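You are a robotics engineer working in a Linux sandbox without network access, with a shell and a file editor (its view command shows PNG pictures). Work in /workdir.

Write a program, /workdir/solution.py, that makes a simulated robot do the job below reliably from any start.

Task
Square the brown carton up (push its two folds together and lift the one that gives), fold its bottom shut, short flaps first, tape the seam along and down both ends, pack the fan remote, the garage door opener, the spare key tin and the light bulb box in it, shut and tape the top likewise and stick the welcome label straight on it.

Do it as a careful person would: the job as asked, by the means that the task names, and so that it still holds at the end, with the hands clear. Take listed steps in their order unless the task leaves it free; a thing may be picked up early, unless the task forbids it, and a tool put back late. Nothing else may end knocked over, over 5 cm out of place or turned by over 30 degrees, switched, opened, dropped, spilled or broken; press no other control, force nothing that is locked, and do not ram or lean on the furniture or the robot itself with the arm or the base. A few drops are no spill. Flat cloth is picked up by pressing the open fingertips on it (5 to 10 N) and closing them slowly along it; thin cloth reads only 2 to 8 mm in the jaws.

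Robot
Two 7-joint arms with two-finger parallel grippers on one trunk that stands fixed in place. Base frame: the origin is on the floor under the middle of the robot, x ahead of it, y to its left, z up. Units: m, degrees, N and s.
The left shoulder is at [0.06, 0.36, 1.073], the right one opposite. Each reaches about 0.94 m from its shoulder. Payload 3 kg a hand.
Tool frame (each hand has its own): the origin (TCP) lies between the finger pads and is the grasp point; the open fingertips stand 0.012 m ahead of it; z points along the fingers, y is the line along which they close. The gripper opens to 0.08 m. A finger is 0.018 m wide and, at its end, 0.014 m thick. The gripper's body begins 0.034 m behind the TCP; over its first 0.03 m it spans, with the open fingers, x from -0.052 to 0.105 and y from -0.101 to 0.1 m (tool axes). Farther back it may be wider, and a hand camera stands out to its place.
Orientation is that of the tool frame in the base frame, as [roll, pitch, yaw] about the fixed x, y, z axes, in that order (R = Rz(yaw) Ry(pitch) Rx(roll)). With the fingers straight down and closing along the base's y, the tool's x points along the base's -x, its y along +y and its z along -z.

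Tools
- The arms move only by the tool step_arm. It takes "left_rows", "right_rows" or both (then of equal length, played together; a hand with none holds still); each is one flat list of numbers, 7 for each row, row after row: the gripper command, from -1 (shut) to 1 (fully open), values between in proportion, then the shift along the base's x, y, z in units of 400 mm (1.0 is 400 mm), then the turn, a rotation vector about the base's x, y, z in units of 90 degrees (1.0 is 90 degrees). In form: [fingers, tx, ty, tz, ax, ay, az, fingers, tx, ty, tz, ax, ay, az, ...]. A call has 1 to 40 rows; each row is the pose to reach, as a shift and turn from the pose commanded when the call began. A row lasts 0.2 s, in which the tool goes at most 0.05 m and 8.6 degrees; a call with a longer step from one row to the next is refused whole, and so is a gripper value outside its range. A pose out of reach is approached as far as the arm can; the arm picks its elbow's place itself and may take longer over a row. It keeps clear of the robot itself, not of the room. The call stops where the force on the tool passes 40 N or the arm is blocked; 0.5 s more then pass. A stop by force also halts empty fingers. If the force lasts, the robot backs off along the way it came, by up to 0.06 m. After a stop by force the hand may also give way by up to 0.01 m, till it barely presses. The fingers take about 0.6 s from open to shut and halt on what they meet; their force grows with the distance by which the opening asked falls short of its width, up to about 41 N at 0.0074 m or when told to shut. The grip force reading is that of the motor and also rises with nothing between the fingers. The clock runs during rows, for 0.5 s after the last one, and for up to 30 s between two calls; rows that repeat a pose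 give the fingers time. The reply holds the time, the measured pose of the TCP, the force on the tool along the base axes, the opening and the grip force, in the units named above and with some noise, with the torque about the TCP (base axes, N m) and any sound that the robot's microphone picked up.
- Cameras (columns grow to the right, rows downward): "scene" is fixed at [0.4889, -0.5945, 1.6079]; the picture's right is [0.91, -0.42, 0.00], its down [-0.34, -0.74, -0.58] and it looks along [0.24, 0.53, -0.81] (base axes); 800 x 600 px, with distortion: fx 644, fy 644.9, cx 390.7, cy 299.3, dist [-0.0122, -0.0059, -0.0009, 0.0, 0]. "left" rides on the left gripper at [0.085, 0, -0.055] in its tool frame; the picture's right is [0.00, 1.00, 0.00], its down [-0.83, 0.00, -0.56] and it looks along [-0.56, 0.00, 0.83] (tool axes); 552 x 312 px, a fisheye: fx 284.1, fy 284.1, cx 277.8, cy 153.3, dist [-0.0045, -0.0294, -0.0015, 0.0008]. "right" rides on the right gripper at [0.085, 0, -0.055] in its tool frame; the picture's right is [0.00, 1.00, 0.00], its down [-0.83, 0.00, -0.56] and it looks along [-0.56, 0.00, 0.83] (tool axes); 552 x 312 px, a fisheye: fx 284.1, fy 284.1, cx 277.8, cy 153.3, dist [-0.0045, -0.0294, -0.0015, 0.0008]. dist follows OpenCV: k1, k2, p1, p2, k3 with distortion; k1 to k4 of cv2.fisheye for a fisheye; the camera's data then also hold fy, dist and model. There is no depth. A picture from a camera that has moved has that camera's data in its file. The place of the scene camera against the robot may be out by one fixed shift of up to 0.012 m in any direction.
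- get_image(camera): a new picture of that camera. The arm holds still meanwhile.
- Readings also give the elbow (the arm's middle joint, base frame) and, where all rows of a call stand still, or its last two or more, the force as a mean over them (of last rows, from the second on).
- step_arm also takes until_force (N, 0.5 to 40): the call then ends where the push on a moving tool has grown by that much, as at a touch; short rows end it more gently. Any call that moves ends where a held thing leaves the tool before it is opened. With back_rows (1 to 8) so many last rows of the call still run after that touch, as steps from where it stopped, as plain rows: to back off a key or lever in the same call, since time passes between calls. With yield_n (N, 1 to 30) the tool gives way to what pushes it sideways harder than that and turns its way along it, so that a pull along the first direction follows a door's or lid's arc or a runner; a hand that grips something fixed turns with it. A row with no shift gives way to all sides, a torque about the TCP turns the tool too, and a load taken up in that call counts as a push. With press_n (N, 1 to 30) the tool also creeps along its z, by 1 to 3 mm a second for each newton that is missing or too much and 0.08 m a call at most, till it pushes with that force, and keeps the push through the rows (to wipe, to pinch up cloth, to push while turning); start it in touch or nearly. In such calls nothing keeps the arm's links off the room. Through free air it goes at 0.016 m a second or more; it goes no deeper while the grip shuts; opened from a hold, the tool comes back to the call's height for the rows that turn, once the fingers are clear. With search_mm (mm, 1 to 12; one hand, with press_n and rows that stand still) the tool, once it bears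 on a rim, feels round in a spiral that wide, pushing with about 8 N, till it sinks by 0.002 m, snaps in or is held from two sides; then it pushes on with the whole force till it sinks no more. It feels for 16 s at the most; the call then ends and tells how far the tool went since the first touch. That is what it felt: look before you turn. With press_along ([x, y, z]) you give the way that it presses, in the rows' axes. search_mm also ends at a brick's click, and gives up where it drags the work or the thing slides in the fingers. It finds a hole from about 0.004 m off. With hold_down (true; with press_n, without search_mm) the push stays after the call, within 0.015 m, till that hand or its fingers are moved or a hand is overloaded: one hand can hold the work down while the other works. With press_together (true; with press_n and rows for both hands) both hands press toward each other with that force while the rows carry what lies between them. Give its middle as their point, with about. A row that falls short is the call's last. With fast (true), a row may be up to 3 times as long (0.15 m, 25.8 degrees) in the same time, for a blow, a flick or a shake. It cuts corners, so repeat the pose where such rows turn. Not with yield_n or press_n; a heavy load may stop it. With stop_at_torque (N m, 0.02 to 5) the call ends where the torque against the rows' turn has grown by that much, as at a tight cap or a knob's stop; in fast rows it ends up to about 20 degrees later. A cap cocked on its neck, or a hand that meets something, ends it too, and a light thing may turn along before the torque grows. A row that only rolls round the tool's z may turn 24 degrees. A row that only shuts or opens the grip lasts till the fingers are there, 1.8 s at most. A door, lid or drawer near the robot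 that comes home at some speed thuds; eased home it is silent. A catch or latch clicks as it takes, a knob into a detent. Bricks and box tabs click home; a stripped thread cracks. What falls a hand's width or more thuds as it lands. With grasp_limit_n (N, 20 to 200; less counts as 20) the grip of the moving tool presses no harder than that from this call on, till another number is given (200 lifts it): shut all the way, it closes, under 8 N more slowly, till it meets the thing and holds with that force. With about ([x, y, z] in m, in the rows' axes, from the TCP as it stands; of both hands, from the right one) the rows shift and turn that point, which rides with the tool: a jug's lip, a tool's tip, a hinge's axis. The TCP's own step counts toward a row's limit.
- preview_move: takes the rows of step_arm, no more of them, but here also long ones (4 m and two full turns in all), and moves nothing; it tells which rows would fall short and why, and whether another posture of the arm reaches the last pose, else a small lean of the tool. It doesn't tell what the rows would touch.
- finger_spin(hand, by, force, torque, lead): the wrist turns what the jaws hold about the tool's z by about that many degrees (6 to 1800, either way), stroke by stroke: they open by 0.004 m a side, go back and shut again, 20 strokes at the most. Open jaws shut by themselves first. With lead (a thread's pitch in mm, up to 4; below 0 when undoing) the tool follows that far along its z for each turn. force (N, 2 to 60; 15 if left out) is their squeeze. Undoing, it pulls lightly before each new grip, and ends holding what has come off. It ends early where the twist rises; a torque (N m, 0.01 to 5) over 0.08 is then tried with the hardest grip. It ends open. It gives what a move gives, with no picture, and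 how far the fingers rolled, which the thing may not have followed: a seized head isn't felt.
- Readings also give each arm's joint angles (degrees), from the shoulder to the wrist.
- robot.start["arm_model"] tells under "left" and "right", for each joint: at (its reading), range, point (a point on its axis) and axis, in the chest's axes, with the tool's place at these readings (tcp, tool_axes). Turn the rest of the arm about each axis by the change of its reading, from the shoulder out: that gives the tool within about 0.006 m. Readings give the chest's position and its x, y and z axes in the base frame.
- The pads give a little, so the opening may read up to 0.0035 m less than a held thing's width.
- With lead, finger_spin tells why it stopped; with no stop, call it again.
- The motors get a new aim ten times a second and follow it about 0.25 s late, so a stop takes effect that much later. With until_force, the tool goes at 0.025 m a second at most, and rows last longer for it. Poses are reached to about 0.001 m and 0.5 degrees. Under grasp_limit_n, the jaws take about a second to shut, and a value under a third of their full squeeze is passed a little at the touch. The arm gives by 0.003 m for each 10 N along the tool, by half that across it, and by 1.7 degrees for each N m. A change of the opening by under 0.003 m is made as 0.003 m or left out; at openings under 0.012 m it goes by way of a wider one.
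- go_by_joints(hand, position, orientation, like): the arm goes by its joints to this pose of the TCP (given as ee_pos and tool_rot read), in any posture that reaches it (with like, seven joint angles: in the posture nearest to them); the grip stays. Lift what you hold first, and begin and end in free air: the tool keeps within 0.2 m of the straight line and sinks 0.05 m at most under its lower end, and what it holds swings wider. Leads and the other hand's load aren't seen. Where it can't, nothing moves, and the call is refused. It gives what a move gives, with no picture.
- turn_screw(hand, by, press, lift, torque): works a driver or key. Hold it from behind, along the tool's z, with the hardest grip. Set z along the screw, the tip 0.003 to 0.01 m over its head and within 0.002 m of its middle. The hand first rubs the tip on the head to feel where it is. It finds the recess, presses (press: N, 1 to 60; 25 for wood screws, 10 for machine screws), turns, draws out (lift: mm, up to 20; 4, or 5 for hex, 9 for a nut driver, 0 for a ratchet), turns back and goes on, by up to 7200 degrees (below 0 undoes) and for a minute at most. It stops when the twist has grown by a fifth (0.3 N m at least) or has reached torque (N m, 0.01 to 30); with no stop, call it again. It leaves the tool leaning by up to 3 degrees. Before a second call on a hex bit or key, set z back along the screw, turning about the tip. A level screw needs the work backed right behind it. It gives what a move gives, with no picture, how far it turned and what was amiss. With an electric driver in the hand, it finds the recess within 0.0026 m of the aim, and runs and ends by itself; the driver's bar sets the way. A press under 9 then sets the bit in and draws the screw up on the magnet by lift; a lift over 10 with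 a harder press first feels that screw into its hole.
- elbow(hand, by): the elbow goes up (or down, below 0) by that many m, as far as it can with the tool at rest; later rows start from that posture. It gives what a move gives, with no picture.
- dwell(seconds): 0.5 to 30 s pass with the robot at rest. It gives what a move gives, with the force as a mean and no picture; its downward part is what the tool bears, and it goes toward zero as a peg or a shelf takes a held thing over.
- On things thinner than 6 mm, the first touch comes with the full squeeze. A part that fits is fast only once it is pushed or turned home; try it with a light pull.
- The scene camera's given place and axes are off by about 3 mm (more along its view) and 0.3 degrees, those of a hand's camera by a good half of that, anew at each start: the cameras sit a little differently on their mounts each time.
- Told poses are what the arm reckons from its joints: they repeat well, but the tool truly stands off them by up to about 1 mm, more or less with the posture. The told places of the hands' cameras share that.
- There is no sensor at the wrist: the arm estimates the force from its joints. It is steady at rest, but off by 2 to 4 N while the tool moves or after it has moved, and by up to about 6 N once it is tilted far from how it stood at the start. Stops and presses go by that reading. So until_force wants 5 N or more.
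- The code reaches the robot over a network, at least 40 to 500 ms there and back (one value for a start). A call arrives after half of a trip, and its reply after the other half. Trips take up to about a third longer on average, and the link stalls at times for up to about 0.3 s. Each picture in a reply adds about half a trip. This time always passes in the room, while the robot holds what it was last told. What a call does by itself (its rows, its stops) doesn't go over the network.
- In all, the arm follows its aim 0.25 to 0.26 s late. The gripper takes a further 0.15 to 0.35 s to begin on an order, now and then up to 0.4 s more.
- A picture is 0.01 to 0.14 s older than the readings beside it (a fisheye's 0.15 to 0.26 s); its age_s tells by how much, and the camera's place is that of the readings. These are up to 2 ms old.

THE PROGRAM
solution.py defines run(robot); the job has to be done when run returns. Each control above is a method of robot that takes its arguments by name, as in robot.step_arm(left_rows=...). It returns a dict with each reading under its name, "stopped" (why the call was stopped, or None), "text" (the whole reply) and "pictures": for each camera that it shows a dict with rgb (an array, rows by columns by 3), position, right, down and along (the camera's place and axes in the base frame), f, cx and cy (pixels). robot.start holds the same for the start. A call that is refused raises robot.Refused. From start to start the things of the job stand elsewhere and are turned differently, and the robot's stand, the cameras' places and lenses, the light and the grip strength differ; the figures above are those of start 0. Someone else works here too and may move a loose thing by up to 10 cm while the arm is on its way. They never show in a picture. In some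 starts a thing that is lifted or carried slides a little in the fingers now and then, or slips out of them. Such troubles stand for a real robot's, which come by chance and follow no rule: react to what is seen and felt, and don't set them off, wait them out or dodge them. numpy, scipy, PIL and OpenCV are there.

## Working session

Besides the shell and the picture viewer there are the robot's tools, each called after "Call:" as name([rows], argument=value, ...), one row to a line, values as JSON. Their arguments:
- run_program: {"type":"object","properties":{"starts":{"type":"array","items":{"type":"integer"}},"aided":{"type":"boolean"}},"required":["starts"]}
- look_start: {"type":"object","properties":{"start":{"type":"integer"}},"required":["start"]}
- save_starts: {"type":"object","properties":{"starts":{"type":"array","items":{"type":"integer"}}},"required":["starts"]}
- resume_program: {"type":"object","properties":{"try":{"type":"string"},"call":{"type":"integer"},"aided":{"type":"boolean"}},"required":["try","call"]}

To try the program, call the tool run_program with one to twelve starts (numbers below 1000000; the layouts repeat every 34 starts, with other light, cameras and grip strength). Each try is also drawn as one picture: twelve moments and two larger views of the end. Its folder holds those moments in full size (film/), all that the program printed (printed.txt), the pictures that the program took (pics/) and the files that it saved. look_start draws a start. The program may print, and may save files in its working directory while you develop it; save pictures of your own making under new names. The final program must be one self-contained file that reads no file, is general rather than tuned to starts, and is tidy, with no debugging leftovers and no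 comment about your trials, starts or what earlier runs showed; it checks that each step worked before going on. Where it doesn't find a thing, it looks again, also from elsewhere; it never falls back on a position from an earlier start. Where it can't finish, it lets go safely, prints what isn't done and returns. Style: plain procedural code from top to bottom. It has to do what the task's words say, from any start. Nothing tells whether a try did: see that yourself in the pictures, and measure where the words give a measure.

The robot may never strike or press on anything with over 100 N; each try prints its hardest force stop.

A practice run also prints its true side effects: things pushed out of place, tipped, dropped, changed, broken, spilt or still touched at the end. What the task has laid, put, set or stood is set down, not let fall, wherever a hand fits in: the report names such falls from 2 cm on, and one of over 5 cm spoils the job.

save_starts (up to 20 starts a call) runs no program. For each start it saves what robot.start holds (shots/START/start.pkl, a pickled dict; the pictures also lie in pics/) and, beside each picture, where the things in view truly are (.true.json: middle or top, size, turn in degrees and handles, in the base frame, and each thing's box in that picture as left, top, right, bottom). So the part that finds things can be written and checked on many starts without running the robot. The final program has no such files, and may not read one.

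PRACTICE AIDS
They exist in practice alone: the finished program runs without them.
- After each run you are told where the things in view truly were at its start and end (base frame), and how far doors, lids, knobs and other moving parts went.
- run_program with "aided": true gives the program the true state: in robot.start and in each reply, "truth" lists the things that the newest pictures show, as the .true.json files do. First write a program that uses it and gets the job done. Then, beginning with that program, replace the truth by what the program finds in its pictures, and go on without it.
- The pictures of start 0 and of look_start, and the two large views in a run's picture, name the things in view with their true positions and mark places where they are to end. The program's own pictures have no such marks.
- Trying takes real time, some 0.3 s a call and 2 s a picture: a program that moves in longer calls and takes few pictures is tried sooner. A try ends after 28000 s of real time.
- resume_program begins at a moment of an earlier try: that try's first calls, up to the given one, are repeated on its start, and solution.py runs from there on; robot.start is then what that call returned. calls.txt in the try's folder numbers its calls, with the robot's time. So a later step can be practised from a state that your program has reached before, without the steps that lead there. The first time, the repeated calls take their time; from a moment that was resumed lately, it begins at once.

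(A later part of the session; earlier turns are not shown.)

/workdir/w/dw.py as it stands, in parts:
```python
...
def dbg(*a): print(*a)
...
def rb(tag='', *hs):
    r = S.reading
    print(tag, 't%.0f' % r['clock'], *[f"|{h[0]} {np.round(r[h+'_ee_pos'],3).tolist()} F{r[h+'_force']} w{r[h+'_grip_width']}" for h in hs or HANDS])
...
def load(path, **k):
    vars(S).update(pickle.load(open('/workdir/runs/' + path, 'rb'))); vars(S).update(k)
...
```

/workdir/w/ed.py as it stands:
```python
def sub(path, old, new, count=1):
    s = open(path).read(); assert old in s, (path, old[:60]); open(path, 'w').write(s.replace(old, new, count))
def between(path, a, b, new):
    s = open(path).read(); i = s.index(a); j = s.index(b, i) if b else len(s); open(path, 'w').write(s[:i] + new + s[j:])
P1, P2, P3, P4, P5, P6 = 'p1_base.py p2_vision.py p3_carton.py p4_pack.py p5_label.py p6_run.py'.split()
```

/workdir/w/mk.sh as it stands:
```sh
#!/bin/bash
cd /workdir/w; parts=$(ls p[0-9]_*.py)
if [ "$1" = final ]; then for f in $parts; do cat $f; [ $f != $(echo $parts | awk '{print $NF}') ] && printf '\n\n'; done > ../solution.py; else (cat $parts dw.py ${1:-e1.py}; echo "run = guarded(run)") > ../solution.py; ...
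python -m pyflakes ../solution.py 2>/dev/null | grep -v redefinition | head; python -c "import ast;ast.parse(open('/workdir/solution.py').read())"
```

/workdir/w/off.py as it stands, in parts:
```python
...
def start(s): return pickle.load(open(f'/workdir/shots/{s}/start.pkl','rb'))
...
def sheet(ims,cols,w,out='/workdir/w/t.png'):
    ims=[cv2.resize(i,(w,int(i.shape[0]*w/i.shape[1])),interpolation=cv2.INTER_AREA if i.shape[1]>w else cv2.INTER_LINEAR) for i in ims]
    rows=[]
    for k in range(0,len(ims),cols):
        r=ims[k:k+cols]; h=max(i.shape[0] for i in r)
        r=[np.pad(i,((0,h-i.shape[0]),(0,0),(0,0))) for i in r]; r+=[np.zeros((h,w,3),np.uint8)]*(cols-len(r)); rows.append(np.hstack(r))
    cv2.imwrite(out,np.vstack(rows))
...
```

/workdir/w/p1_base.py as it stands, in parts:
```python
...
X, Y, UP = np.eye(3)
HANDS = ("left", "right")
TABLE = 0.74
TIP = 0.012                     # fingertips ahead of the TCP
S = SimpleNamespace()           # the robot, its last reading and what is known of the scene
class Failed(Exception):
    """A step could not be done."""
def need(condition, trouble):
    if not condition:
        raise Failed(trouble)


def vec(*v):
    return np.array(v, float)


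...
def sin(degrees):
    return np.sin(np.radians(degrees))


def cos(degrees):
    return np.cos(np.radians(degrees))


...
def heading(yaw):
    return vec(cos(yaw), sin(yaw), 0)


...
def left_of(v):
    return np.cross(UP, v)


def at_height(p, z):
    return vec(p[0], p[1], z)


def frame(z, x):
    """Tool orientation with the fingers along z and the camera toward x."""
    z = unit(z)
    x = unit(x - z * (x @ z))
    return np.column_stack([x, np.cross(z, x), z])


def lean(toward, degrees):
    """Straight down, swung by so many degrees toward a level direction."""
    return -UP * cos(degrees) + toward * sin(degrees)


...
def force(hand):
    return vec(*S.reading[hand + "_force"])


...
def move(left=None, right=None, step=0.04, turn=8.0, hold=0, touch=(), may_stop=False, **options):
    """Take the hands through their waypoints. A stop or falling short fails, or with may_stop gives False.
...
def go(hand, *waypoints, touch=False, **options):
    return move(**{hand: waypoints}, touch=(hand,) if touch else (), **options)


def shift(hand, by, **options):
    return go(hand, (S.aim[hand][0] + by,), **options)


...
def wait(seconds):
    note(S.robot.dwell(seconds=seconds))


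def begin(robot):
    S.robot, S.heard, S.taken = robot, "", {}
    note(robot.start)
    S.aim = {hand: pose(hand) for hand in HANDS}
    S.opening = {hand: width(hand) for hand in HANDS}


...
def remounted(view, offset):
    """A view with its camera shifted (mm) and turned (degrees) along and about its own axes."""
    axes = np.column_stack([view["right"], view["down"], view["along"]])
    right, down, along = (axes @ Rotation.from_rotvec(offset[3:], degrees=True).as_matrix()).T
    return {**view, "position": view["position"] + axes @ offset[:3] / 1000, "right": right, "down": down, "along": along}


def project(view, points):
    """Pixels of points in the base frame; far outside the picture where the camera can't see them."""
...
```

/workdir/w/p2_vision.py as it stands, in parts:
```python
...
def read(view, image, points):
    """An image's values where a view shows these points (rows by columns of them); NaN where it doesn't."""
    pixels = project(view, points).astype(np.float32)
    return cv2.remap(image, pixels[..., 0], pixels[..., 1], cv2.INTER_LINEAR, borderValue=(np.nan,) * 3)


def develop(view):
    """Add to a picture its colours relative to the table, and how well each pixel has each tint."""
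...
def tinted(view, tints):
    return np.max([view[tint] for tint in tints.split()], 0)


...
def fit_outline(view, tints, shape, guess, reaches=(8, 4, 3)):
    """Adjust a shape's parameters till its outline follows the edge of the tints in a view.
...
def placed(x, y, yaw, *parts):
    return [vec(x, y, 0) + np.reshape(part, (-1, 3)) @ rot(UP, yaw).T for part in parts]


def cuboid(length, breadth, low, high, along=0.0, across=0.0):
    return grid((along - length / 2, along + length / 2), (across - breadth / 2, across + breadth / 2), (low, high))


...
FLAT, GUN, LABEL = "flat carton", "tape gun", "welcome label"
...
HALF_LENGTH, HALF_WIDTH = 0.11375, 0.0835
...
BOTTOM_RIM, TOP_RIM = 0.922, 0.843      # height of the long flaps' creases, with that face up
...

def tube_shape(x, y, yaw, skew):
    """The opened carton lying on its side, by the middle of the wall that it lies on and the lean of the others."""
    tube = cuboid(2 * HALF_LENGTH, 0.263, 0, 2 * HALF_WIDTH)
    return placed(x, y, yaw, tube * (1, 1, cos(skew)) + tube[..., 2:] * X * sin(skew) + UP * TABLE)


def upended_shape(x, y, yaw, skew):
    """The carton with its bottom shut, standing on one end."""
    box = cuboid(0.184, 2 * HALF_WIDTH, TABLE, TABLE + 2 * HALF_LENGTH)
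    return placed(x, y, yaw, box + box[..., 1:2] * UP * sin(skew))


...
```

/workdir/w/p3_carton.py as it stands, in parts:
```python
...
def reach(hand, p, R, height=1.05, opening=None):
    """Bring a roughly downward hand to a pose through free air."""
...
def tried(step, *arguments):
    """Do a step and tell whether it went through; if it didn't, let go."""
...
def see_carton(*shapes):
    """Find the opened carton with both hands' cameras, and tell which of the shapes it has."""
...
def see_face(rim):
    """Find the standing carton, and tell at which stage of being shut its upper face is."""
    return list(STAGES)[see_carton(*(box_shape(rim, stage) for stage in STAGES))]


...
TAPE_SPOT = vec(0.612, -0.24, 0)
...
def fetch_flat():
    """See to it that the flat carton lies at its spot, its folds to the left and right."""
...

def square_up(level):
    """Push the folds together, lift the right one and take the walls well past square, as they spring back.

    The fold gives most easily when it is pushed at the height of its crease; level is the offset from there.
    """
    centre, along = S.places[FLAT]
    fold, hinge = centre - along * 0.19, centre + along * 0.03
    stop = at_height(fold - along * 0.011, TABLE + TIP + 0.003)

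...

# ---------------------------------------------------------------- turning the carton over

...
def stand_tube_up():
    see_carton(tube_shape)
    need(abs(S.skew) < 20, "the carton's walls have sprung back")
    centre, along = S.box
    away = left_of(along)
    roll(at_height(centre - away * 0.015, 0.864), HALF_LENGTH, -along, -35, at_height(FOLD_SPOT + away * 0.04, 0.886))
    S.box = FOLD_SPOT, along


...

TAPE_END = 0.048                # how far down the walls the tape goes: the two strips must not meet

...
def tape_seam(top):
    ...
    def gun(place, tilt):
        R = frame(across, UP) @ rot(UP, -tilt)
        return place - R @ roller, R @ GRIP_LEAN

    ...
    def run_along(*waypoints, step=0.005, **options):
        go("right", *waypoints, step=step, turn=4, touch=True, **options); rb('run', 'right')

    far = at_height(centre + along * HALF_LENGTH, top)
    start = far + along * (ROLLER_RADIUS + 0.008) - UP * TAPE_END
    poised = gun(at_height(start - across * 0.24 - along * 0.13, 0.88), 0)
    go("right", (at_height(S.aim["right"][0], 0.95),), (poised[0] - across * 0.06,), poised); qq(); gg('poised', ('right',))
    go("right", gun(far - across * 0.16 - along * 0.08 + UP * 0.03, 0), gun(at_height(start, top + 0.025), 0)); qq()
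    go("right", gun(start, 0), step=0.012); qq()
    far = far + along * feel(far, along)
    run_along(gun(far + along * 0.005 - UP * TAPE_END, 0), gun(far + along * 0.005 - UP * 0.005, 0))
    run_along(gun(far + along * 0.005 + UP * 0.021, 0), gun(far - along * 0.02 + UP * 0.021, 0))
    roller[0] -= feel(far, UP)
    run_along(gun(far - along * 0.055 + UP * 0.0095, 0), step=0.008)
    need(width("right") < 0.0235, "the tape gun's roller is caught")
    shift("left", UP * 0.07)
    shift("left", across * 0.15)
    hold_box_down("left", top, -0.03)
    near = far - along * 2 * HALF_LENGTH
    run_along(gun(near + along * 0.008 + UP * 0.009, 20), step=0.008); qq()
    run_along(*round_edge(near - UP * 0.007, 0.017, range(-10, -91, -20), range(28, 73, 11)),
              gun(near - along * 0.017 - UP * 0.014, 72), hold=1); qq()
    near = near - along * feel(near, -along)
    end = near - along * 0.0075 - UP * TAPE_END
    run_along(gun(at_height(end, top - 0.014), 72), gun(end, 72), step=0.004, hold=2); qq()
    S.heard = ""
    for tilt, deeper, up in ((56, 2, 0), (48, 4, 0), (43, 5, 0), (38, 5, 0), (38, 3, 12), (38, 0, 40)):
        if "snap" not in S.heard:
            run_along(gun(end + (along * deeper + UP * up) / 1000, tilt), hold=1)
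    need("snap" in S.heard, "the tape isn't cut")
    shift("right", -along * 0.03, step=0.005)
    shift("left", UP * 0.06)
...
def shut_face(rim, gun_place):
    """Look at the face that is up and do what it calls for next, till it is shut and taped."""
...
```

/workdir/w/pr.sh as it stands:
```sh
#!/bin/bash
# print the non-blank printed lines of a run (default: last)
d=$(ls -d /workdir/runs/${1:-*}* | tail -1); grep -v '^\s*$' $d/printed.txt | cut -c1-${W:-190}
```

View /workdir/w/t.png

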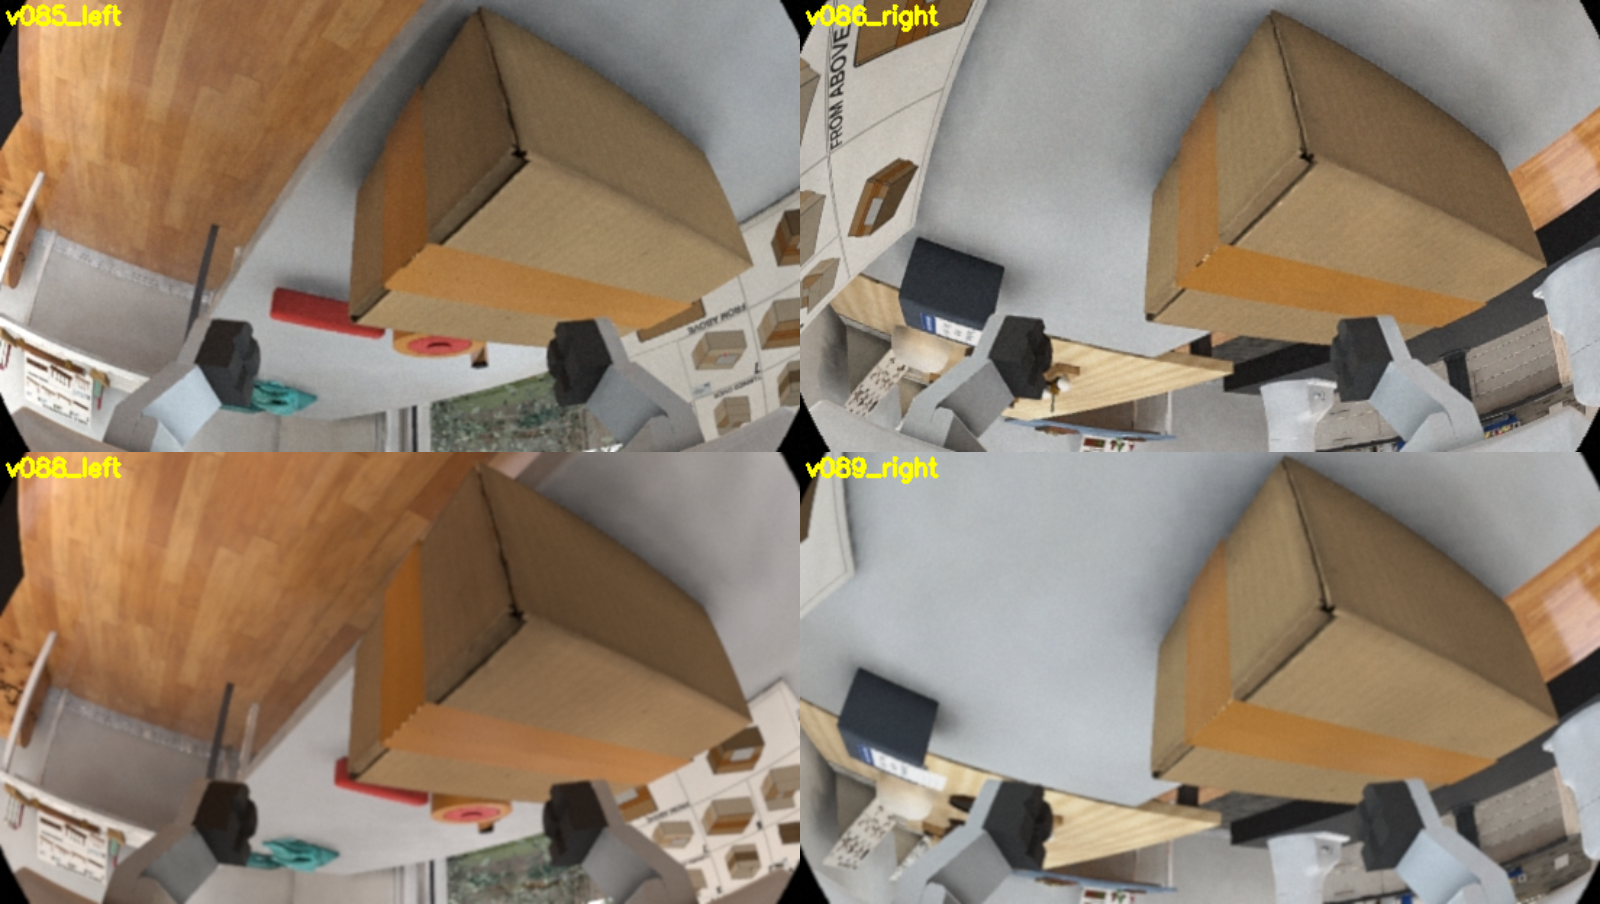

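```bash
cd /workdir/w; cp old_p3c.txt p3_carton.py; python - <<'E'
from ed import *
between(P3, 'def square_up(level):', '# ---------------------------------------------------------------- turning the carton over', '''def square_up(start, level):
    """Push the folds together, lift the right one and take the walls well past square, as they spring back.

    The walls begin at the angle start. Lying flat, the fold gives most easily when it is pushed at the height
    of its crease; level is the offset from there.
    """
    centre, along = S.box
    fold, hinge = centre - along * 0.11, centre + along * 0.11

    def corner(angle):
        return at_height(hinge, 0.7435) + 0.16 * (along * cos(angle) + UP * sin(angle))

    def finger_at(tip, side, tilt):
        """The right hand, wide open, with its outer (1) or inner (-1) fingertip at a point."""
        R = frame(lean(-along, tilt), -left_of(along))
        return tip - side * 0.039 * (along * cos(tilt) - UP * sin(tilt)) - R[:, 2] * TIP, R, 0.078

    def lifter(angle, gap=-0.01, up=0.0):
        return finger_at(corner(angle) + along * gap + UP * (up + np.interp(angle, [40, 80], [level - 0.0005, -0.003])),
                         1, np.interp(angle, [40, 80], [10, 6]))

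    def presser(angle, tilt=-8, clear=0.0):
        return finger_at(corner(angle) - along * np.interp(angle, [100, 135], [0.086, 0.078]) + UP * (clear + 0.001), -1, tilt)

    def backstop(angle, gap=0.0, up=0.0):
        out = 0.011 + gap + max(0.0, 0.043 - 0.055 * cos(angle) / sin(angle))
        return at_height(fold - along * out, TABLE + TIP + 0.003 + up), frame(-UP, -along), 0.04

    def fold_gives():
        gap, idle = 0.004, force("left")
        for angle, newtons in ((2, 9), (4.5, 23)):
            while (idle - force("left")) @ along < newtons and gap > -0.036:
                gap -= 0.004
                go("right", lifter(angle, gap + 0.004), lifter(angle, gap), step=0.003, touch=True)
            rb(f'push {gap:.3f}')
        lift = (lifter(a, np.interp(a, [6, 22], [gap, -0.01])) for a in range(6, 39, 2))
        return ((idle - force("left")) @ along > 15 and go("right", *lift, step=0.008, touch=True, may_stop=True)
                and (idle - force("left")) @ along < 15)

    for hand, (p, R, opening) in zip(HANDS, (backstop(start, 0.012, 0.06), lifter(start, 0.012, 0.06))):
        reach(hand, p, R, height=0.97, opening=opening)
    move([backstop(start, 0.012, 0.004)], [lifter(start, 0.012, 0.004)], step=0.012)
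    move([backstop(start)], [lifter(start, 0.004)], step=0.004, hold=1)
    if start < 10 and not fold_gives():
        go("right", lifter(2, 0.0), lifter(2, 0.02), step=0.008, may_stop=True)
        move([backstop(2, 0.012), backstop(2, 0.012, 0.1)], [(None,), lifter(2, 0.012, 0.1)], may_stop=True)
        raise Failed("the carton's fold doesn't give")
    angles = range(100, max(start, 38), -4)[::-1]
    move([backstop(a) for a in angles], [lifter(a) for a in angles], step=0.008, touch=HANDS); rb(100)
    need(any(go("right", presser(100, 6), presser(100), step=0.002, turn=2, touch=True, may_stop=True) for _ in range(3)),
         "the hand can't get on top of the carton")
    go("left", backstop(100, 0.015, 0.01), backstop(100, 0.035, 0.12), backstop(100, 0.18, 0.29))
    go("right", *(presser(a) for a in range(103, 134, 3)), step=0.008, touch=True); rb(133)
    wait(8)
    go("right", *(presser(a, clear=0.006 + (133 - a) * 0.0007) for a in range(128, 90, -6)), step=0.012)
    shift("right", UP * 0.08)


def wall_angle():
    """Find the carton that lies on its side, and tell how far its short walls have risen."""
    slants = (0, 30, 60, 87)
    number = see_carton(*map(tube_shape, slants))
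    return round(90 - slants[number] - S.skew)


def open_carton():
    angle = 0
    for level in (0, 0.001, -0.001, 0.002, 0, 0):
        if angle < 10:
            fetch_flat()
            angle, S.box = 2, (S.places[FLAT][0] - S.places[FLAT][1] * 0.08, S.places[FLAT][1])
        tried(square_up, angle, level)
        angle = wall_angle(); dbg('ANGLE', angle)
        if angle > 78:
            return
    raise Failed("the carton won't open")


''')
sub(P3, '''    see_carton(tube_shape)
    need(abs(S.skew) < 20, "the carton's walls have sprung back")
''', '''    need(abs(wall_angle() - 90) < 20, "the carton's walls have sprung back")
''')
between(P2, 'def tube_shape(', 'def upended_shape', '''def tube_shape(slant):
    """The carton lying on its side, by the middle of the wall that it lies on and the others' lean beyond a slant."""
    tube = cuboid(2 * HALF_LENGTH, 0.263, 0, 2 * HALF_WIDTH)
    return lambda x, y, yaw, skew: placed(
        x, y, yaw, tube * (1, 1, cos(slant + skew)) + tube[..., 2:] * X * sin(slant + skew) + UP * TABLE)


''')
sub(P3, '''    run_along(gun(far + along * 0.005 - UP * TAPE_END, 0), gun(far + along * 0.005 - UP * 0.005, 0))
    run_along(gun(far + along * 0.005 + UP * 0.021, 0), gun(far - along * 0.02 + UP * 0.021, 0))
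''', '''    for out in (0.005, 0.0, -0.006):
        S.heard = ""
        run_along(*(gun(far + along * out - UP * down, 0) for down in (TAPE_END, TAPE_END - 0.014)), hold=1)
        if "rip" in S.heard:
            break
        run_along(gun(start + UP * 0.014, 0), gun(start, 0))
    need("rip" in S.heard, "the tape doesn't stick")
    run_along(gun(far + along * out - UP * 0.005, 0))
    run_along(gun(far + along * 0.005 + UP * 0.021, 0), gun(far - along * 0.02 + UP * 0.021, 0))
''')
sub(P3, "end = near - along * 0.0075 - UP * TAPE_END", "end = near - along * 0.0075 - UP * (TAPE_END - 0.005)")
sub(P3, "TAPE_END = 0.048 ", "TAPE_END = 0.047 ")
E
grep -n "feel -0.0004" -B12 ../runs/084_start106/printed.txt | head -20; awk '$2>330 && $2<372' ../runs/084_start106/calls.txt
```

```text
112-stage creased
113-  pic 27 right
114-   locate tape gun sure 0.99 [ 0.7001 -0.8004] 0.3 err [-1.9 -0.4] 0.3
115-shut t344 |l [0.556, -0.251, 0.938] F[2.0, -0.4, 19.7] w0.0275
116-grip t351 |r [0.66, -0.818, 0.769] F[-1.0, 0.6, 0.8] w0.0221
117-  pic 28 right
118-   GUN taken centre [ 0.  -0.5 13. ] handle [ -6.  -0. -16.] ff 22.5 M [-0.14, 0.03, -0.04]  bbf=90.3 bw=89.5 fbf=90.3 lbf=90.6 ltf=0.4 lw=90.5 rbf=90.6 rw=90.5
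119-  q [58, 48, -2, 70, -39, 57, -85] [-30, 44, 5, 69, 56, 113, 55]
120-  pic 29 right
121-   GUN poised centre [-2.  -0.5 13. ] handle [ -6.  -0. -17.] ff 22.4 M [-0.31, 0.2, 0.25]  bbf=90.3 bw=89.5 fbf=90.3 lbf=90.6 ltf=0.4 lw=90.5 rbf=90.6 rw=90.5
122-  q [58, 48, -1, 70, -39, 57, -85] [-12, 45, 13, 61, 62, 95, 73]
123-  q [58, 48, -1, 70, -39, 57, -85] [-12, 48, 12, 65, 62, 92, 66]
124:feel -0.0004 t370 |l [0.556, -0.251, 0.938] F[1.8, -0.8, 19.8] w0.0275 |r [0.772, -0.215, 1.059] F[3.0, 1.8, -4.1] w0.0221
128 330.3 s step_arm
129 331.9 s step_arm
130 333.9 s step_arm
131 335.6 s step_arm
132 337.1 s step_arm
133 339.7 s step_arm
134 343.7 s step_arm
135 346.3 s step_arm
136 349.7 s step_arm
137 351.3 s step_arm
138 352.7 s step_arm
139 353.0 s get_image
140 359.5 s step_arm
141 359.9 s get_image
142 363.5 s step_arm
143 365.8 s step_arm
144 370.0 s step_arm
```

```bash
cd /workdir/w; awk '$2>310 && $2<331' ../runs/084_start106/calls.txt; cat > e1.py <<'E'
def run(robot):
    begin(robot); load('084_start53/state2.pkl')
    S.box = vec(.602, -.3808, 0) - heading(-92) * .08, heading(-92)
    a = wall_angle(); print(a)
    square_up(a, 0)
    print(wall_angle())
    stand_tube_up()
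    see_face(BOTTOM_RIM)
E
./mk.sh
```

```text
120 310.3 s step_arm
121 313.8 s go_by_joints
122 315.8 s step_arm
123 316.1 s get_image
124 316.6 s get_image
125 320.5 s step_arm
126 324.1 s step_arm
127 324.5 s get_image
128 330.3 s step_arm
```

Call:
resume_program(try="084_start53", call=65, aided=true)

```text
start 53: the program ran to its end; ended at 225 s after 33 calls; force stops 1, the hardest at 40 N; side effects: none; picture: runs/086_start53/film.png
truly, at the start (base frame, m): brown carton middle [0.634, -0.133, 0.742], turned -83.0 degrees; fan remote middle [0.723, 0.176, 0.75], turned -26.0 degrees; brown carton inside top [0.59, -0.139, 0.823], turned -83.0 degrees; garage door opener middle [0.478, 0.138, 0.75], turned 42.0 degrees; spare key tin middle [0.593, 0.082, 0.752], turned 43.0 degrees; light bulb box middle [0.679, 0.067, 0.759], turned -82.0 degrees; welcome label middle [0.821, 0.051, 0.815], turned -100.0 degrees; brown carton back bottom flap middle [0.564, -0.304, 0.751], turned to 0.0 degrees (shut 90.0, open 0.0); brown carton back wall middle [0.654, -0.292, 0.751], turned to 178.0 degrees (shut 90.0, open 0.0); brown carton right bottom flap middle [0.571, -0.333, 0.745], turned to -0.0 degrees (shut 90.0, open 0.0); brown carton right wall middle [0.658, -0.322, 0.745], turned to 2.0 degrees (shut 90.0, open 0.0); brown carton front bottom flap middle [0.543, -0.145, 0.742], turned to 0.0 degrees (shut 90.0, open 0.0); brown carton left bottom flap middle [0.543, -0.115, 0.748], turned to 0.0 degrees (shut 90.0, open 0.0); brown carton back top flap middle [0.745, -0.28, 0.751], turned to 0.0 degrees (shut 90.0, open 0.0); brown carton left wall middle [0.63, -0.103, 0.748], turned to 2.0 degrees (shut 90.0, open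 0.0); brown carton front top flap middle [0.724, -0.122, 0.742], turned to 0.0 degrees (shut 90.0, open 0.0)
truly, at the end (base frame, m): brown carton middle [0.518, -0.319, 0.871], turned -91.0 degrees; fan remote middle [0.723, 0.176, 0.75], turned -26.0 degrees; brown carton inside top [0.6, -0.321, 0.916], turned -91.0 degrees; garage door opener middle [0.478, 0.138, 0.75], turned 42.0 degrees; spare key tin middle [0.593, 0.082, 0.752], turned 43.0 degrees; light bulb box middle [0.679, 0.067, 0.759], turned -82.0 degrees; welcome label middle [0.821, 0.051, 0.815], turned -100.0 degrees; brown carton right bottom flap middle [0.598, -0.433, 0.959], turned to -0.0 degrees (shut 90.0, open 0.0); brown carton left bottom flap middle [0.602, -0.209, 0.959], turned to 0.1 degrees (shut 90.0, open 0.0); brown carton front bottom flap middle [0.518, -0.319, 0.963], turned to 0.1 degrees (shut 90.0, open 0.0); brown carton right wall middle [0.598, -0.433, 0.871], turned to 89.7 degrees (shut 90.0, open 0.0); brown carton left wall middle [0.602, -0.209, 0.871], turned to 89.7 degrees (shut 90.0, open 0.0); brown carton back bottom flap middle [0.682, -0.323, 0.963], turned to 0.0 degrees (shut 90.0, open 0.0); brown carton right top flap middle [0.598, -0.433, 0.784], turned to -0.0 degrees (shut 90.0, open 0.0); brown carton left top flap middle [0.602, -0.209, 0.784], turned to 0.0 degrees (shut 90.0, open 0.0); brown carton back wall middle [0.682, -0.323, 0.871], turned to 90.3 degrees (shut 90.0, open 0.0)
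truly, parts that move: brown carton back bottom flap turns from 90 (shut) to 0 (open) degrees: 0 at the start, 0 to 0 on the way, 0 at the end; brown carton back wall turns from 90 (shut) to 0 (open) degrees: 178 at the start, 45.1 to 178 on the way, 90.3 at the end; brown carton right bottom flap turns from 90 (shut) to 0 (open) degrees: -0 at the start, -0 to -0 on the way, -0 at the end; brown carton right wall turns from 90 (shut) to 0 (open) degrees: 2 at the start, 2 to 134.9 on the way, 89.7 at the end; brown carton front bottom flap turns from 90 (shut) to 0 (open) degrees: 0 at the start, 0 to 0.2 on the way, 0.1 at the end; brown carton left bottom flap turns from 90 (shut) to 0 (open) degrees: 0 at the start, 0 to 0.1 on the way, 0.1 at the end; brown carton back top flap turns from 90 (shut) to 0 (open) degrees: 0 at the start, 0 to 0 on the way, -0 at the end; brown carton left wall turns from 90 (shut) to 0 (open) degrees: 2 at the start, 2 to 134.9 on the way, 89.7 at the end
] F[1.5, -12.5, 2.2] w0.0399
  q [27, 61, 7, 68, 89, 68, 107] [2, 63, -43, 80, 84, 131, 86]
  pic 9 left
  pic 10 right
   carton [0.89 0.8  0.54 0.51 0.46]
BOX [ 0.5978 -0.3216] yaw -91.0 skew 0.2 err [-1.7 -0.7] 0.0 true skew 0.3  bbf=0 bw=90.3 fbf=0.1 lbf=0.1 ltf=0 lw=89.7 rbf=-0 rtf=-0 rw=89.7
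```

```bash
cd /workdir/w; ./pr.sh | grep -v '^  pic'; cat > e1.py <<'E'
def run(robot):
    begin(robot); load('084_start106/state3.pkl', box=(TAPE_SPOT, heading(9)))
    shut_face(BOTTOM_RIM, S.parking)
E
./mk.sh
```

```text
   carton [0.73 0.74 0.74 0.74]
BOX [ 0.6054 -0.2942] yaw -91.9 skew -10.9 err [-80.8  67.3] 1.1 true skew 49.9  bbf=0 btf=0 bw=139.9 lbf=0 rbf=-0 rw=40.1
41
100 t161 |l [0.613, -0.116, 0.754] F[-0.1, 12.6, -0.2] w0.0399 |r [0.605, -0.336, 0.916] F[1.1, -14.6, 4.3] w0.08
133 t169 |l [0.617, 0.059, 1.045] F[0.5, -0.7, 0.3] w0.0399 |r [0.607, -0.253, 0.88] F[0.1, 1.9, 1.7] w0.08
   carton [0.71 0.71 0.41 0.41]
BOX [ 0.6048 -0.3091] yaw -91.6 skew -2.7 err [79.4 -0.5] 0.4 true skew -1.7  bbf=0 btf=0 bw=88.3 lbf=0 lw=91.7 rbf=-0 rtf=-0 rw=91.7
93
   carton [0.67 0.67 0.41 0.41]
   carton [0.67 0.64 0.41 0.41]
   carton [0.67 0.67 0.67 0.  ]
   carton [0.35 0.31 0.27 0.27]
   carton [0.67 0.67 0.67 0.41]
   carton [0.31 0.11 0.16 0.27]
   carton [0.35 0.32 0.   0.  ]
   carton [0.67 0.64 0.67 0.41]
   carton [0.67 0.67 0.67 0.  ]
   carton [0.64 0.21 0.2  0.19]
   carton [0.   0.67 0.   0.  ]
   carton [0.31 0.31 0.21 0.2 ]
   carton [0.3  0.67 0.21 0.21]
   carton [0.18 0.1  0.08 0.27]
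   carton [0.14 0.35 0.31 0.  ]
   carton [0.63 0.63 0.22 0.41]
   carton [0.   0.67 0.67 0.32]
   carton [0.23 0.14 0.18 0.06]
   carton [0.39 0.31 0.16 0.12]
   carton [0.29 0.   0.21 0.21]
   carton [0.29 0.22 0.   0.  ]
   carton [0.13 0.1  0.18 0.12]
   carton [0.14 0.29 0.28 0.16]
   carton [0.   0.16 0.28 0.28]
   carton [0.08 0.13 0.3  0.13]
   carton [0.77 0.77 0.44 0.43]
BOX [ 0.6049 -0.3096] yaw -91.6 skew -3.0 err [79.5 -1. ] 0.4 true skew -1.7  bbf=0 btf=0 bw=88.3 lbf=0 ltf=0 lw=91.7 rbf=-0 rtf=-0 rw=91.7
  q [26, 39, 4, 109, 114, 59, -7] [-1, 56, -47, 100, 86, 121, -12]
rolled t215 |l [0.649, -0.195, 0.89] F[1.3, 11.2, 0.6] w0.0399 |r [0.639, -0.448, 0.889] F[1.5, -12.5, 2.2] w0.0399
  q [27, 61, 7, 68, 89, 68, 107] [2, 63, -43, 80, 84, 131, 86]
   carton [0.89 0.8  0.54 0.51 0.46]
BOX [ 0.5978 -0.3216] yaw -91.0 skew 0.2 err [-1.7 -0.7] 0.0 true skew 0.3  bbf=0 bw=90.3 fbf=0.1 lbf=0.1 ltf=0 lw=89.7 rbf=-0 rtf=-0 rw=89.7
```

Call:
resume_program(try="084_start106", call=122, aided=true)

```text
start 106: the program ran to its end; ended at 615 s after 113 calls; force stops 0; side effects: none; picture: runs/087_start106/film.png
truly, at the start (base frame, m): brown carton middle [0.715, -0.11, 0.742], turned -90.0 degrees; fan remote middle [0.769, 0.256, 0.75], turned 16.0 degrees; brown carton inside top [0.67, -0.11, 0.823], turned -90.0 degrees; garage door opener middle [0.605, 0.048, 0.75], turned -121.0 degrees; spare key tin middle [0.759, 0.096, 0.752], turned 8.0 degrees; light bulb box middle [0.73, 0.165, 0.759], turned -3.0 degrees; welcome label middle [0.855, 0.13, 0.815], turned -90.0 degrees; brown carton back bottom flap middle [0.624, -0.27, 0.751], turned to 0.0 degrees (shut 90.0, open 0.0); brown carton right bottom flap middle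 [0.628, -0.3, 0.745], turned to -0.0 degrees (shut 90.0, open 0.0); brown carton front bottom flap middle [0.624, -0.11, 0.742], turned to 0.0 degrees (shut 90.0, open 0.0); brown carton left bottom flap middle [0.628, -0.08, 0.748], turned to 0.0 degrees (shut 90.0, open 0.0); brown carton back wall middle [0.715, -0.27, 0.751], turned to 178.0 degrees (shut 90.0, open 0.0); brown carton right wall middle [0.715, -0.3, 0.745], turned to 2.0 degrees (shut 90.0, open 0.0); brown carton left wall middle [0.715, -0.08, 0.748], turned to 2.0 degrees (shut 90.0, open 0.0); globe bulb middle [0.63, 0.488, 0.772], turned -90.0 degrees
truly, at the end (base frame, m): brown carton middle [0.629, -0.32, 0.871], turned 8.0 degrees; fan remote middle [0.769, 0.256, 0.75], turned 16.0 degrees; brown carton inside top [0.617, -0.239, 0.916], turned 8.0 degrees; garage door opener middle [0.605, 0.048, 0.75], turned -121.0 degrees; spare key tin middle [0.759, 0.096, 0.752], turned 8.0 degrees; light bulb box middle [0.73, 0.165, 0.759], turned -3.0 degrees; welcome label middle [0.855, 0.13, 0.815], turned -90.0 degrees; brown carton left bottom flap middle [0.546, -0.249, 0.916], turned to 92.5 degrees (shut 90.0, open 0.0); brown carton right bottom flap middle [0.687, -0.229, 0.917], turned to 92.3 degrees (shut 90.0, open 0.0); brown carton back bottom flap middle [0.611, -0.198, 0.922], turned to 90.4 degrees (shut 90.0, open 0.0); brown carton front bottom flap middle [0.623, -0.28, 0.922], turned to 90.4 degrees (shut 90.0, open 0.0); brown carton left wall middle [0.506, -0.255, 0.871], turned to 90.1 degrees (shut 90.0, open 0.0); brown carton right wall middle [0.728, -0.224, 0.871], turned to 90.1 degrees (shut 90.0, open 0.0); brown carton back wall middle [0.605, -0.158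, 0.871], turned to 89.9 degrees (shut 90.0, open 0.0); brown carton left top flap middle [0.506, -0.255, 0.784], turned to 0.3 degrees (shut 90.0, open 0.0); brown carton right top flap middle [0.727, -0.224, 0.784], turned to 0.7 degrees (shut 90.0, open 0.0)
truly, parts that move: brown carton back bottom flap turns from 90 (shut) to 0 (open) degrees: 0 at the start, 0 to 90.6 on the way, 90.4 at the end; brown carton right bottom flap turns from 90 (shut) to 0 (open) degrees: -0 at the start, -0 to 151.1 on the way, 92.3 at the end; brown carton front bottom flap turns from 90 (shut) to 0 (open) degrees: 0 at the start, 0 to 90.6 on the way, 90.4 at the end; brown carton left bottom flap turns from 90 (shut) to 0 (open) degrees: 0 at the start, 0 to 151.1 on the way, 92.5 at the end; brown carton back wall turns from 90 (shut) to 0 (open) degrees: 178 at the start, 45 to 178 on the way, 89.9 at the end; brown carton right wall turns from 90 (shut) to 0 (open) degrees: 2 at the start, 2 to 135 on the way, 90.1 at the end; brown carton left wall turns from 90 (shut) to 0 (open) degrees: 2 at the start, 2 to 135 on the way, 90.1 at the end; brown carton left top flap turns from 90 (shut) to 0 (open) degrees: 0 at the start, 0 to 0.4 on the way, 0.3 at the end
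pic 16 right
   carton [0.38 0.47 0.48 0.48 0.84]
BOX [ 0.618  -0.2382] yaw 8.0 skew -0.2 err [0.5 1.1] -0.0 true skew -0.1  bbf=90.4 bw=89.9 fbf=90.4 lbf=92.5 lw=90.1 rbf=92.3
stage shut
  pic 17 left
  q [50, 21, 4, 110, 0, 26, -3]
  pic 18 right
  q [-2, 42, 5, 68, 16, 82, -124]
TAPE [1. 1. 1.]
```

```bash
cd /workdir/w; ./pr.sh | grep -E '^(feel|run|   HEARD|TAPE|stage|FAIL|Lett)' | head -70; for d in ../runs/08[0-4]*; do echo $d $(grep -E '^   carton' $d/printed.txt | sed 's/.*\[//; s/\]//' | awk '{m=0; for(i=1;i<=NF;i++) if($i>m) m=$i; printf "%s(%d) ", m, NF}'); done
```

```text
stage creased
feel -0.0008 t372 |l [0.556, -0.251, 0.938] F[1.2, -0.5, 19.7] w0.0275 |r [0.772, -0.215, 1.059] F[4.4, 2.2, -4.9] w0.0221
   HEARD t374 heard: rip
run t374 |r [0.766, -0.214, 1.073] F[4.5, 1.8, -5.1] w0.0221
run t376 |r [0.766, -0.215, 1.102] F[6.2, 1.5, -5.1] w0.0221
run t379 |r [0.74, -0.218, 1.128] F[4.0, 2.3, -2.6] w0.0221
   HEARD t383 heard: snap, rip
feel 0.0006 t383 |l [0.556, -0.251, 0.938] F[1.9, -1.3, 18.9] w0.0275 |r [0.74, -0.218, 1.119] F[3.8, 1.3, 3.7] w0.0221
   HEARD t385 heard: rip
run t385 |r [0.706, -0.224, 1.119] F[5.2, 3.0, 6.4] w0.0221
   HEARD t402 heard: rip, rip, rip, rip, rip
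run t402 |r [0.48, -0.262, 1.117] F[4.3, 1.3, 4.9] w0.0224
run t414 |r [0.324, -0.288, 0.996] F[1.1, 1.3, -4.3] w0.0221
   HEARD t418 heard: rip, rip
feel -0.0044 t418 |l [0.576, -0.175, 0.938] F[-1.9, 0.0, 24.0] w0.0394 |r [0.335, -0.286, 0.996] F[-4.3, 0.9, -4.2] w0.0228
   HEARD t421 heard: rip
run t421 |r [0.339, -0.285, 0.97] F[-3.0, -0.4, -4.1] w0.0235
run t424 |r [0.372, -0.28, 1.012] F[0.3, 1.7, -5.0] w0.0235
run t427 |r [0.393, -0.276, 1.029] F[0.2, 1.1, -6.3] w0.0235
   HEARD t428 heard: snap
run t428 |r [0.406, -0.274, 1.039] F[-2.4, 1.7, -3.9] w0.0238
stage shut
TAPE [1.   1.   0.18]
feel -0.0017 t517 |l [0.555, -0.248, 0.938] F[1.4, -0.7, 20.7] w0.0275 |r [0.773, -0.217, 1.06] F[4.3, 0.5, -3.8] w0.0221
run t519 |r [0.767, -0.219, 1.074] F[5.9, 1.2, -4.3] w0.0221
run t522 |r [0.782, -0.217, 1.059] F[1.8, 0.0, -3.0] w0.0221
   HEARD t524 heard: rip
run t524 |r [0.762, -0.22, 1.074] F[7.0, 1.7, -4.8] w0.0224
run t526 |r [0.762, -0.22, 1.101] F[7.9, -0.6, -5.0] w0.0224
run t529 |r [0.741, -0.222, 1.128] F[4.6, 1.2, -4.9] w0.0221
   HEARD t534 heard: rip
feel 0.0016 t534 |l [0.555, -0.248, 0.938] F[1.8, -1.2, 20.4] w0.0275 |r [0.741, -0.222, 1.12] F[2.4, 0.8, 3.7] w0.0221
   HEARD t535 heard: rip
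run t535 |r [0.707, -0.226, 1.12] F[4.6, 2.1, 7.5] w0.0221
   HEARD t552 heard: rip, rip, rip, rip, rip
run t552 |r [0.479, -0.258, 1.117] F[4.1, 0.1, 6.1] w0.0224
run t564 |r [0.322, -0.279, 0.995] F[1.3, 0.3, -3.4] w0.0221
   HEARD t568 heard: rip
feel -0.0057 t568 |l [0.579, -0.173, 0.938] F[-2.6, -0.9, 24.0] w0.0398 |r [0.334, -0.278, 0.996] F[-4.0, -0.4, -5.9] w0.0224
   HEARD t571 heard: rip
run t571 |r [0.337, -0.276, 0.97] F[-2.3, 1.6, -3.4] w0.0231
run t574 |r [0.37, -0.271, 1.013] F[-0.5, 1.7, -4.7] w0.0235
run t576 |r [0.391, -0.269, 1.03] F[-1.3, -0.6, -4.5] w0.0235
   HEARD t578 heard: snap
run t578 |r [0.406, -0.267, 1.04] F[-3.0, -1.0, -4.0] w0.0235
stage shut
TAPE [1. 1. 1.]
../runs/080_start102
../runs/080_start104 0.81(1) 0.87(5) 0.9(5) 0.83(5) 0.89(5) 0.75(5) 0.71(5) 0.72(5) 0.71(5) 0.72(5)
../runs/080_start109 0.78(1) 0.88(5) 0.9(5) 0.85(5) 0.91(5) 0.82(5) 0.8(5) 0.78(5) 0.81(5) 0.79(5)
../runs/080_start121 0.83(1) 0.88(5) 0.87(5) 0.89(5) 0.9(5) 0.82(5) 0.8(5) 0.77(5) 0.8(5) 0.8(5)
../runs/081_start102 0.71(1) 0.75(5) 0.79(5) 0.73(5) 0.81(5) 0.84(5) 0.83(1) 0.74(1) 0.83(1) 0.77(1) 0.77(1) 0.79(1) 0.77(1) 0.77(1) 0.8(1) 0.78(1) 0.81(1) 0.79(1)
../runs/081_start104 0.8(1) 0.88(5) 0.91(5) 0.87(5) 0.9(5) 0.85(5) 0.79(1) 0.84(1) 0.93(1) 0.92(1) 0.9(1) 0.89(1) 0.89(1) 0.89(1) 0.88(1) 0.88(1) 0.93(5) 0.94(5) 0.85(5) 0.85(5) 0.78(5) 0.8(5) 0.67(5) 0.67(5) 0.67(5) 0.56(5) 0.67(5) 0.37(5) 0.37(5) 0.67(5) 0.56(5) 0.15(5) 0.22(5) 0.31(5) 0.31(5) 0.17(5) 0.14(5) 0.15(5) 0.14(5) 0.31(5) 0.31(5) 0.24(5) 0.3(5) 0.16(5) 0.16(5) 0.14(5) 0.11(5) 0.58(5) 0.59(5) 0.58(5) 0.34(5) 0.58(5) 0.34(5) 0.3(5) 0.59(5) 0.57(5) 0.12(5) 0.27(5) 0.27(5) 0.25(5) 0.12(5) 0.17(5) 0.12(5) 0.09(5) 0.26(5) 0.26(5) 0.27(5) 0.28(5) 0.12(5) 0.18(5) 0.18(5) 0.12(5) 0.62(5) 0.62(5) 0.62(5) 0.62(5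) 0.62(5) 0.62(5) 0.62(5) 0.62(5) 0.62(5) 0.18(5) 0.16(5) 0.28(5) 0.41(5) 0.16(5) 0.13(5) 0.16(5) 0.19(5) 0.27(5) 0.09(5) 0.39(5) 0.32(5) 0.13(5) 0.15(5) 0.18(5) 0.19(5) 0.82(5) 0.72(5) 0.8(5) 0.7(5) 0.81(5)
../runs/081_start109 0.75(1) 0.9(5) 0.9(5) 0.85(5) 0.92(5) 0.89(5) 0.88(1) 0.85(1) 0.92(1) 0.92(1) 0.92(1) 0.92(1) 0.93(1) 0.91(1) 0.92(1) 0.94(1) 0.95(5) 0.95(5) 0.97(5) 0.9(5) 0.89(5) 0.92(5) 0.82(5)
../runs/081_start121 0.82(1) 0.86(5) 0.88(5) 0.87(5) 0.9(5) 0.88(5) 0.87(1) 0.84(1) 0.96(1) 0.94(1) 0.94(1) 0.95(1) 0.94(1) 0.95(1) 0.95(1) 0.93(1) 0.94(1) 0.96(5) 0.92(5) 0.96(5) 0.91(5) 0.94(5) 0.96(5) 0.85(5)
../runs/082_start104
../runs/083_start104
../runs/084_start102 0.65(1) 0.65(1) 0.65(1) 0.65(1) 0.66(1) 0.4(1) 0.65(1) 0.65(1) 0.65(1) 0.41(1) 0.14(1) 0.33(1) 0.29(1) 0.12(1) 0.65(1) 0.39(1) 0.4(1) 0.34(1) 0.33(1) 0.3(1) 0.16(1) 0.09(1) 0.13(1) 0.11(1) 0.11(1) 0.71(1) 0.76(5) 0.79(5) 0.76(5) 0.84(5) 0.83(5) 0.81(1) 0.73(1) 0.81(1) 0.78(1) 0.79(1) 0.79(1) 0.79(1) 0.79(1) 0.79(1) 0.8(1) 0.79(1) 0.86(5) 0.85(5) 0.83(5) 0.76(5) 0.81(5) 0.8(5) 0.72(5)
../runs/084_start106 0.75(1) 0.79(5) 0.79(5) 0.8(5) 0.86(5) 0.85(5) 0.84(5) 0.81(5) 0.84(5) 0.84(5)
../runs/084_start117 0.71(1) 0.8(5) 0.81(5) 0.76(5) 0.82(5) 0.84(5) 0.84(1) 0.72(1) 0.77(1) 0.82(1) 0.8(1) 0.83(1) 0.83(1) 0.8(1) 0.8(1) 0.79(1) 0.88(5) 0.87(5) 0.82(5) 0.8(5) 0.82(5) 0.84(5) 0.76(5)
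../runs/084_start126
../runs/084_start41 0.77(1) 0.9(5) 0.9(5) 0.86(5) 0.91(5) 0.88(5) 0.89(1) 0.83(1) 0.93(1) 0.92(1) 0.92(1) 0.93(1) 0.93(1) 0.92(1) 0.92(1) 0.91(1) 0.95(5) 0.96(5) 0.96(5) 0.91(5) 0.88(5) 0.91(5) 0.81(5)
../runs/084_start53
```

```bash
cd /workdir/w; cat off.py; cat s5.py | head -40; ls ../runs/086_start53
```

```text
import glob,json,pickle,sys,time
for f in sorted(glob.glob('/workdir/w/p[0-9]_*.py')): exec(compile(open(f).read(),f,'exec'))
np.set_printoptions(precision=4,suppress=True,linewidth=170)
def start(s): return pickle.load(open(f'/workdir/shots/{s}/start.pkl','rb'))
def tru(s):
    T={}
    for c in ['scene','left','right']:
        for t in json.load(open(f'/workdir/shots/{s}/pics/000_{c}.true.json'))['things']: T[t['name']]=t
    return T
def load(f):
    Q=pickle.load(open(f,'rb')); Q['rgb']=cv2.imdecode(Q['png'],1)[...,::-1].copy(); return Q
def sheet(ims,cols,w,out='/workdir/w/t.png'):
    ims=[cv2.resize(i,(w,int(i.shape[0]*w/i.shape[1])),interpolation=cv2.INTER_AREA if i.shape[1]>w else cv2.INTER_LINEAR) for i in ims]
    rows=[]
    for k in range(0,len(ims),cols):
        r=ims[k:k+cols]; h=max(i.shape[0] for i in r)
        r=[np.pad(i,((0,h-i.shape[0]),(0,0),(0,0))) for i in r]; r+=[np.zeros((h,w,3),np.uint8)]*(cols-len(r)); rows.append(np.hstack(r))
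    cv2.imwrite(out,np.vstack(rows))
dbg=lambda *a: None
err=lambda *a: ''
exec(open('/workdir/w/s4.py').read())
src=open('/workdir/w/dw.py').read()
exec(src[src.index('def box_true'):src.index('def see_box')]); exec(src[src.index('def skew_true'):src.index('def see_label')])
def groups(pat):
    for f in sorted(glob.glob(pat)):
        k=int(f.split('/v')[-1][:3]); g=[load(x) for j in (0,1,2) for x in glob.glob(f.split('/v0')[0]+'/v%03d_*'%(k+j))]
        T={}
        for q in g:
            if q['tag']==g[0]['tag']: T.update(q['truth'])
        yield f,[develop(q) for q in g[:2]],T
def draw(Q,parts,col,im=None):
    im=Q['rgb'][...,::-1].copy() if im is None else im
    for part in parts:
        n=len(part)
        for i in range(n):
            for j in range(i):
                if n==8 and bin(i^j).count('1')==1: cv2.polylines(im,[(project(Q,np.linspace(part[i],part[j],8))*16).astype(np.int32)],False,col,1,cv2.LINE_AA,4)
    return im
calls.txt
film
film.png
pics
printed.txt
solution.py
v001_left.pkl
v002_right.pkl
v003_left.pkl
v004_right.pkl
v005_left.pkl
v006_right.pkl
v007_left.pkl
v008_right.pkl
v009_left.pkl
v010_right.pkl
```

```bash
cd /workdir/w; cat > s8.py <<'E'
exec(open('/workdir/w/off.py').read())
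def draw(Q,parts,col,im):
    for part in parts:
        n=len(part)
        for i in range(n):
            for j in range(i):
                if n==8 and bin(i^j).count('1')==1: cv2.polylines(im,[(project(Q,np.linspace(part[i],part[j],8))*16).astype(np.int32)],False,col,1,cv2.LINE_AA,4)
    return im
if __name__=='__main__':
    st=pickle.load(open('/workdir/runs/084_start53/state2.pkl','rb')); ims=[]
    for f in ('v005_left','v006_right'):
        Q=load('/workdir/runs/086_start53/'+f+'.pkl'); V=develop(remounted(Q,st['mounts'][Q['cam']]))
        sh=tube_shape(0); v,q=fit_outline(V,'card tape',sh,(.605,-.309,-91.6,-2),(10,8,4,3)); print(v,q)
        ims.append(draw(V,sh(*v),(0,255,0),Q['rgb'][...,::-1].copy())); ims.append(cv2.cvtColor((np.nan_to_num(tinted(V,'card tape'))*255).astype(np.uint8),cv2.COLOR_GRAY2BGR))
    sheet(ims,2,800)
E
python s8.py
```

```text
[  0.6063  -0.3115 -91.6686  -3.77  ] 0.8121827411167513
[  0.6027  -0.3076 -91.6714  -1.6364] 0.5252525252525253
```

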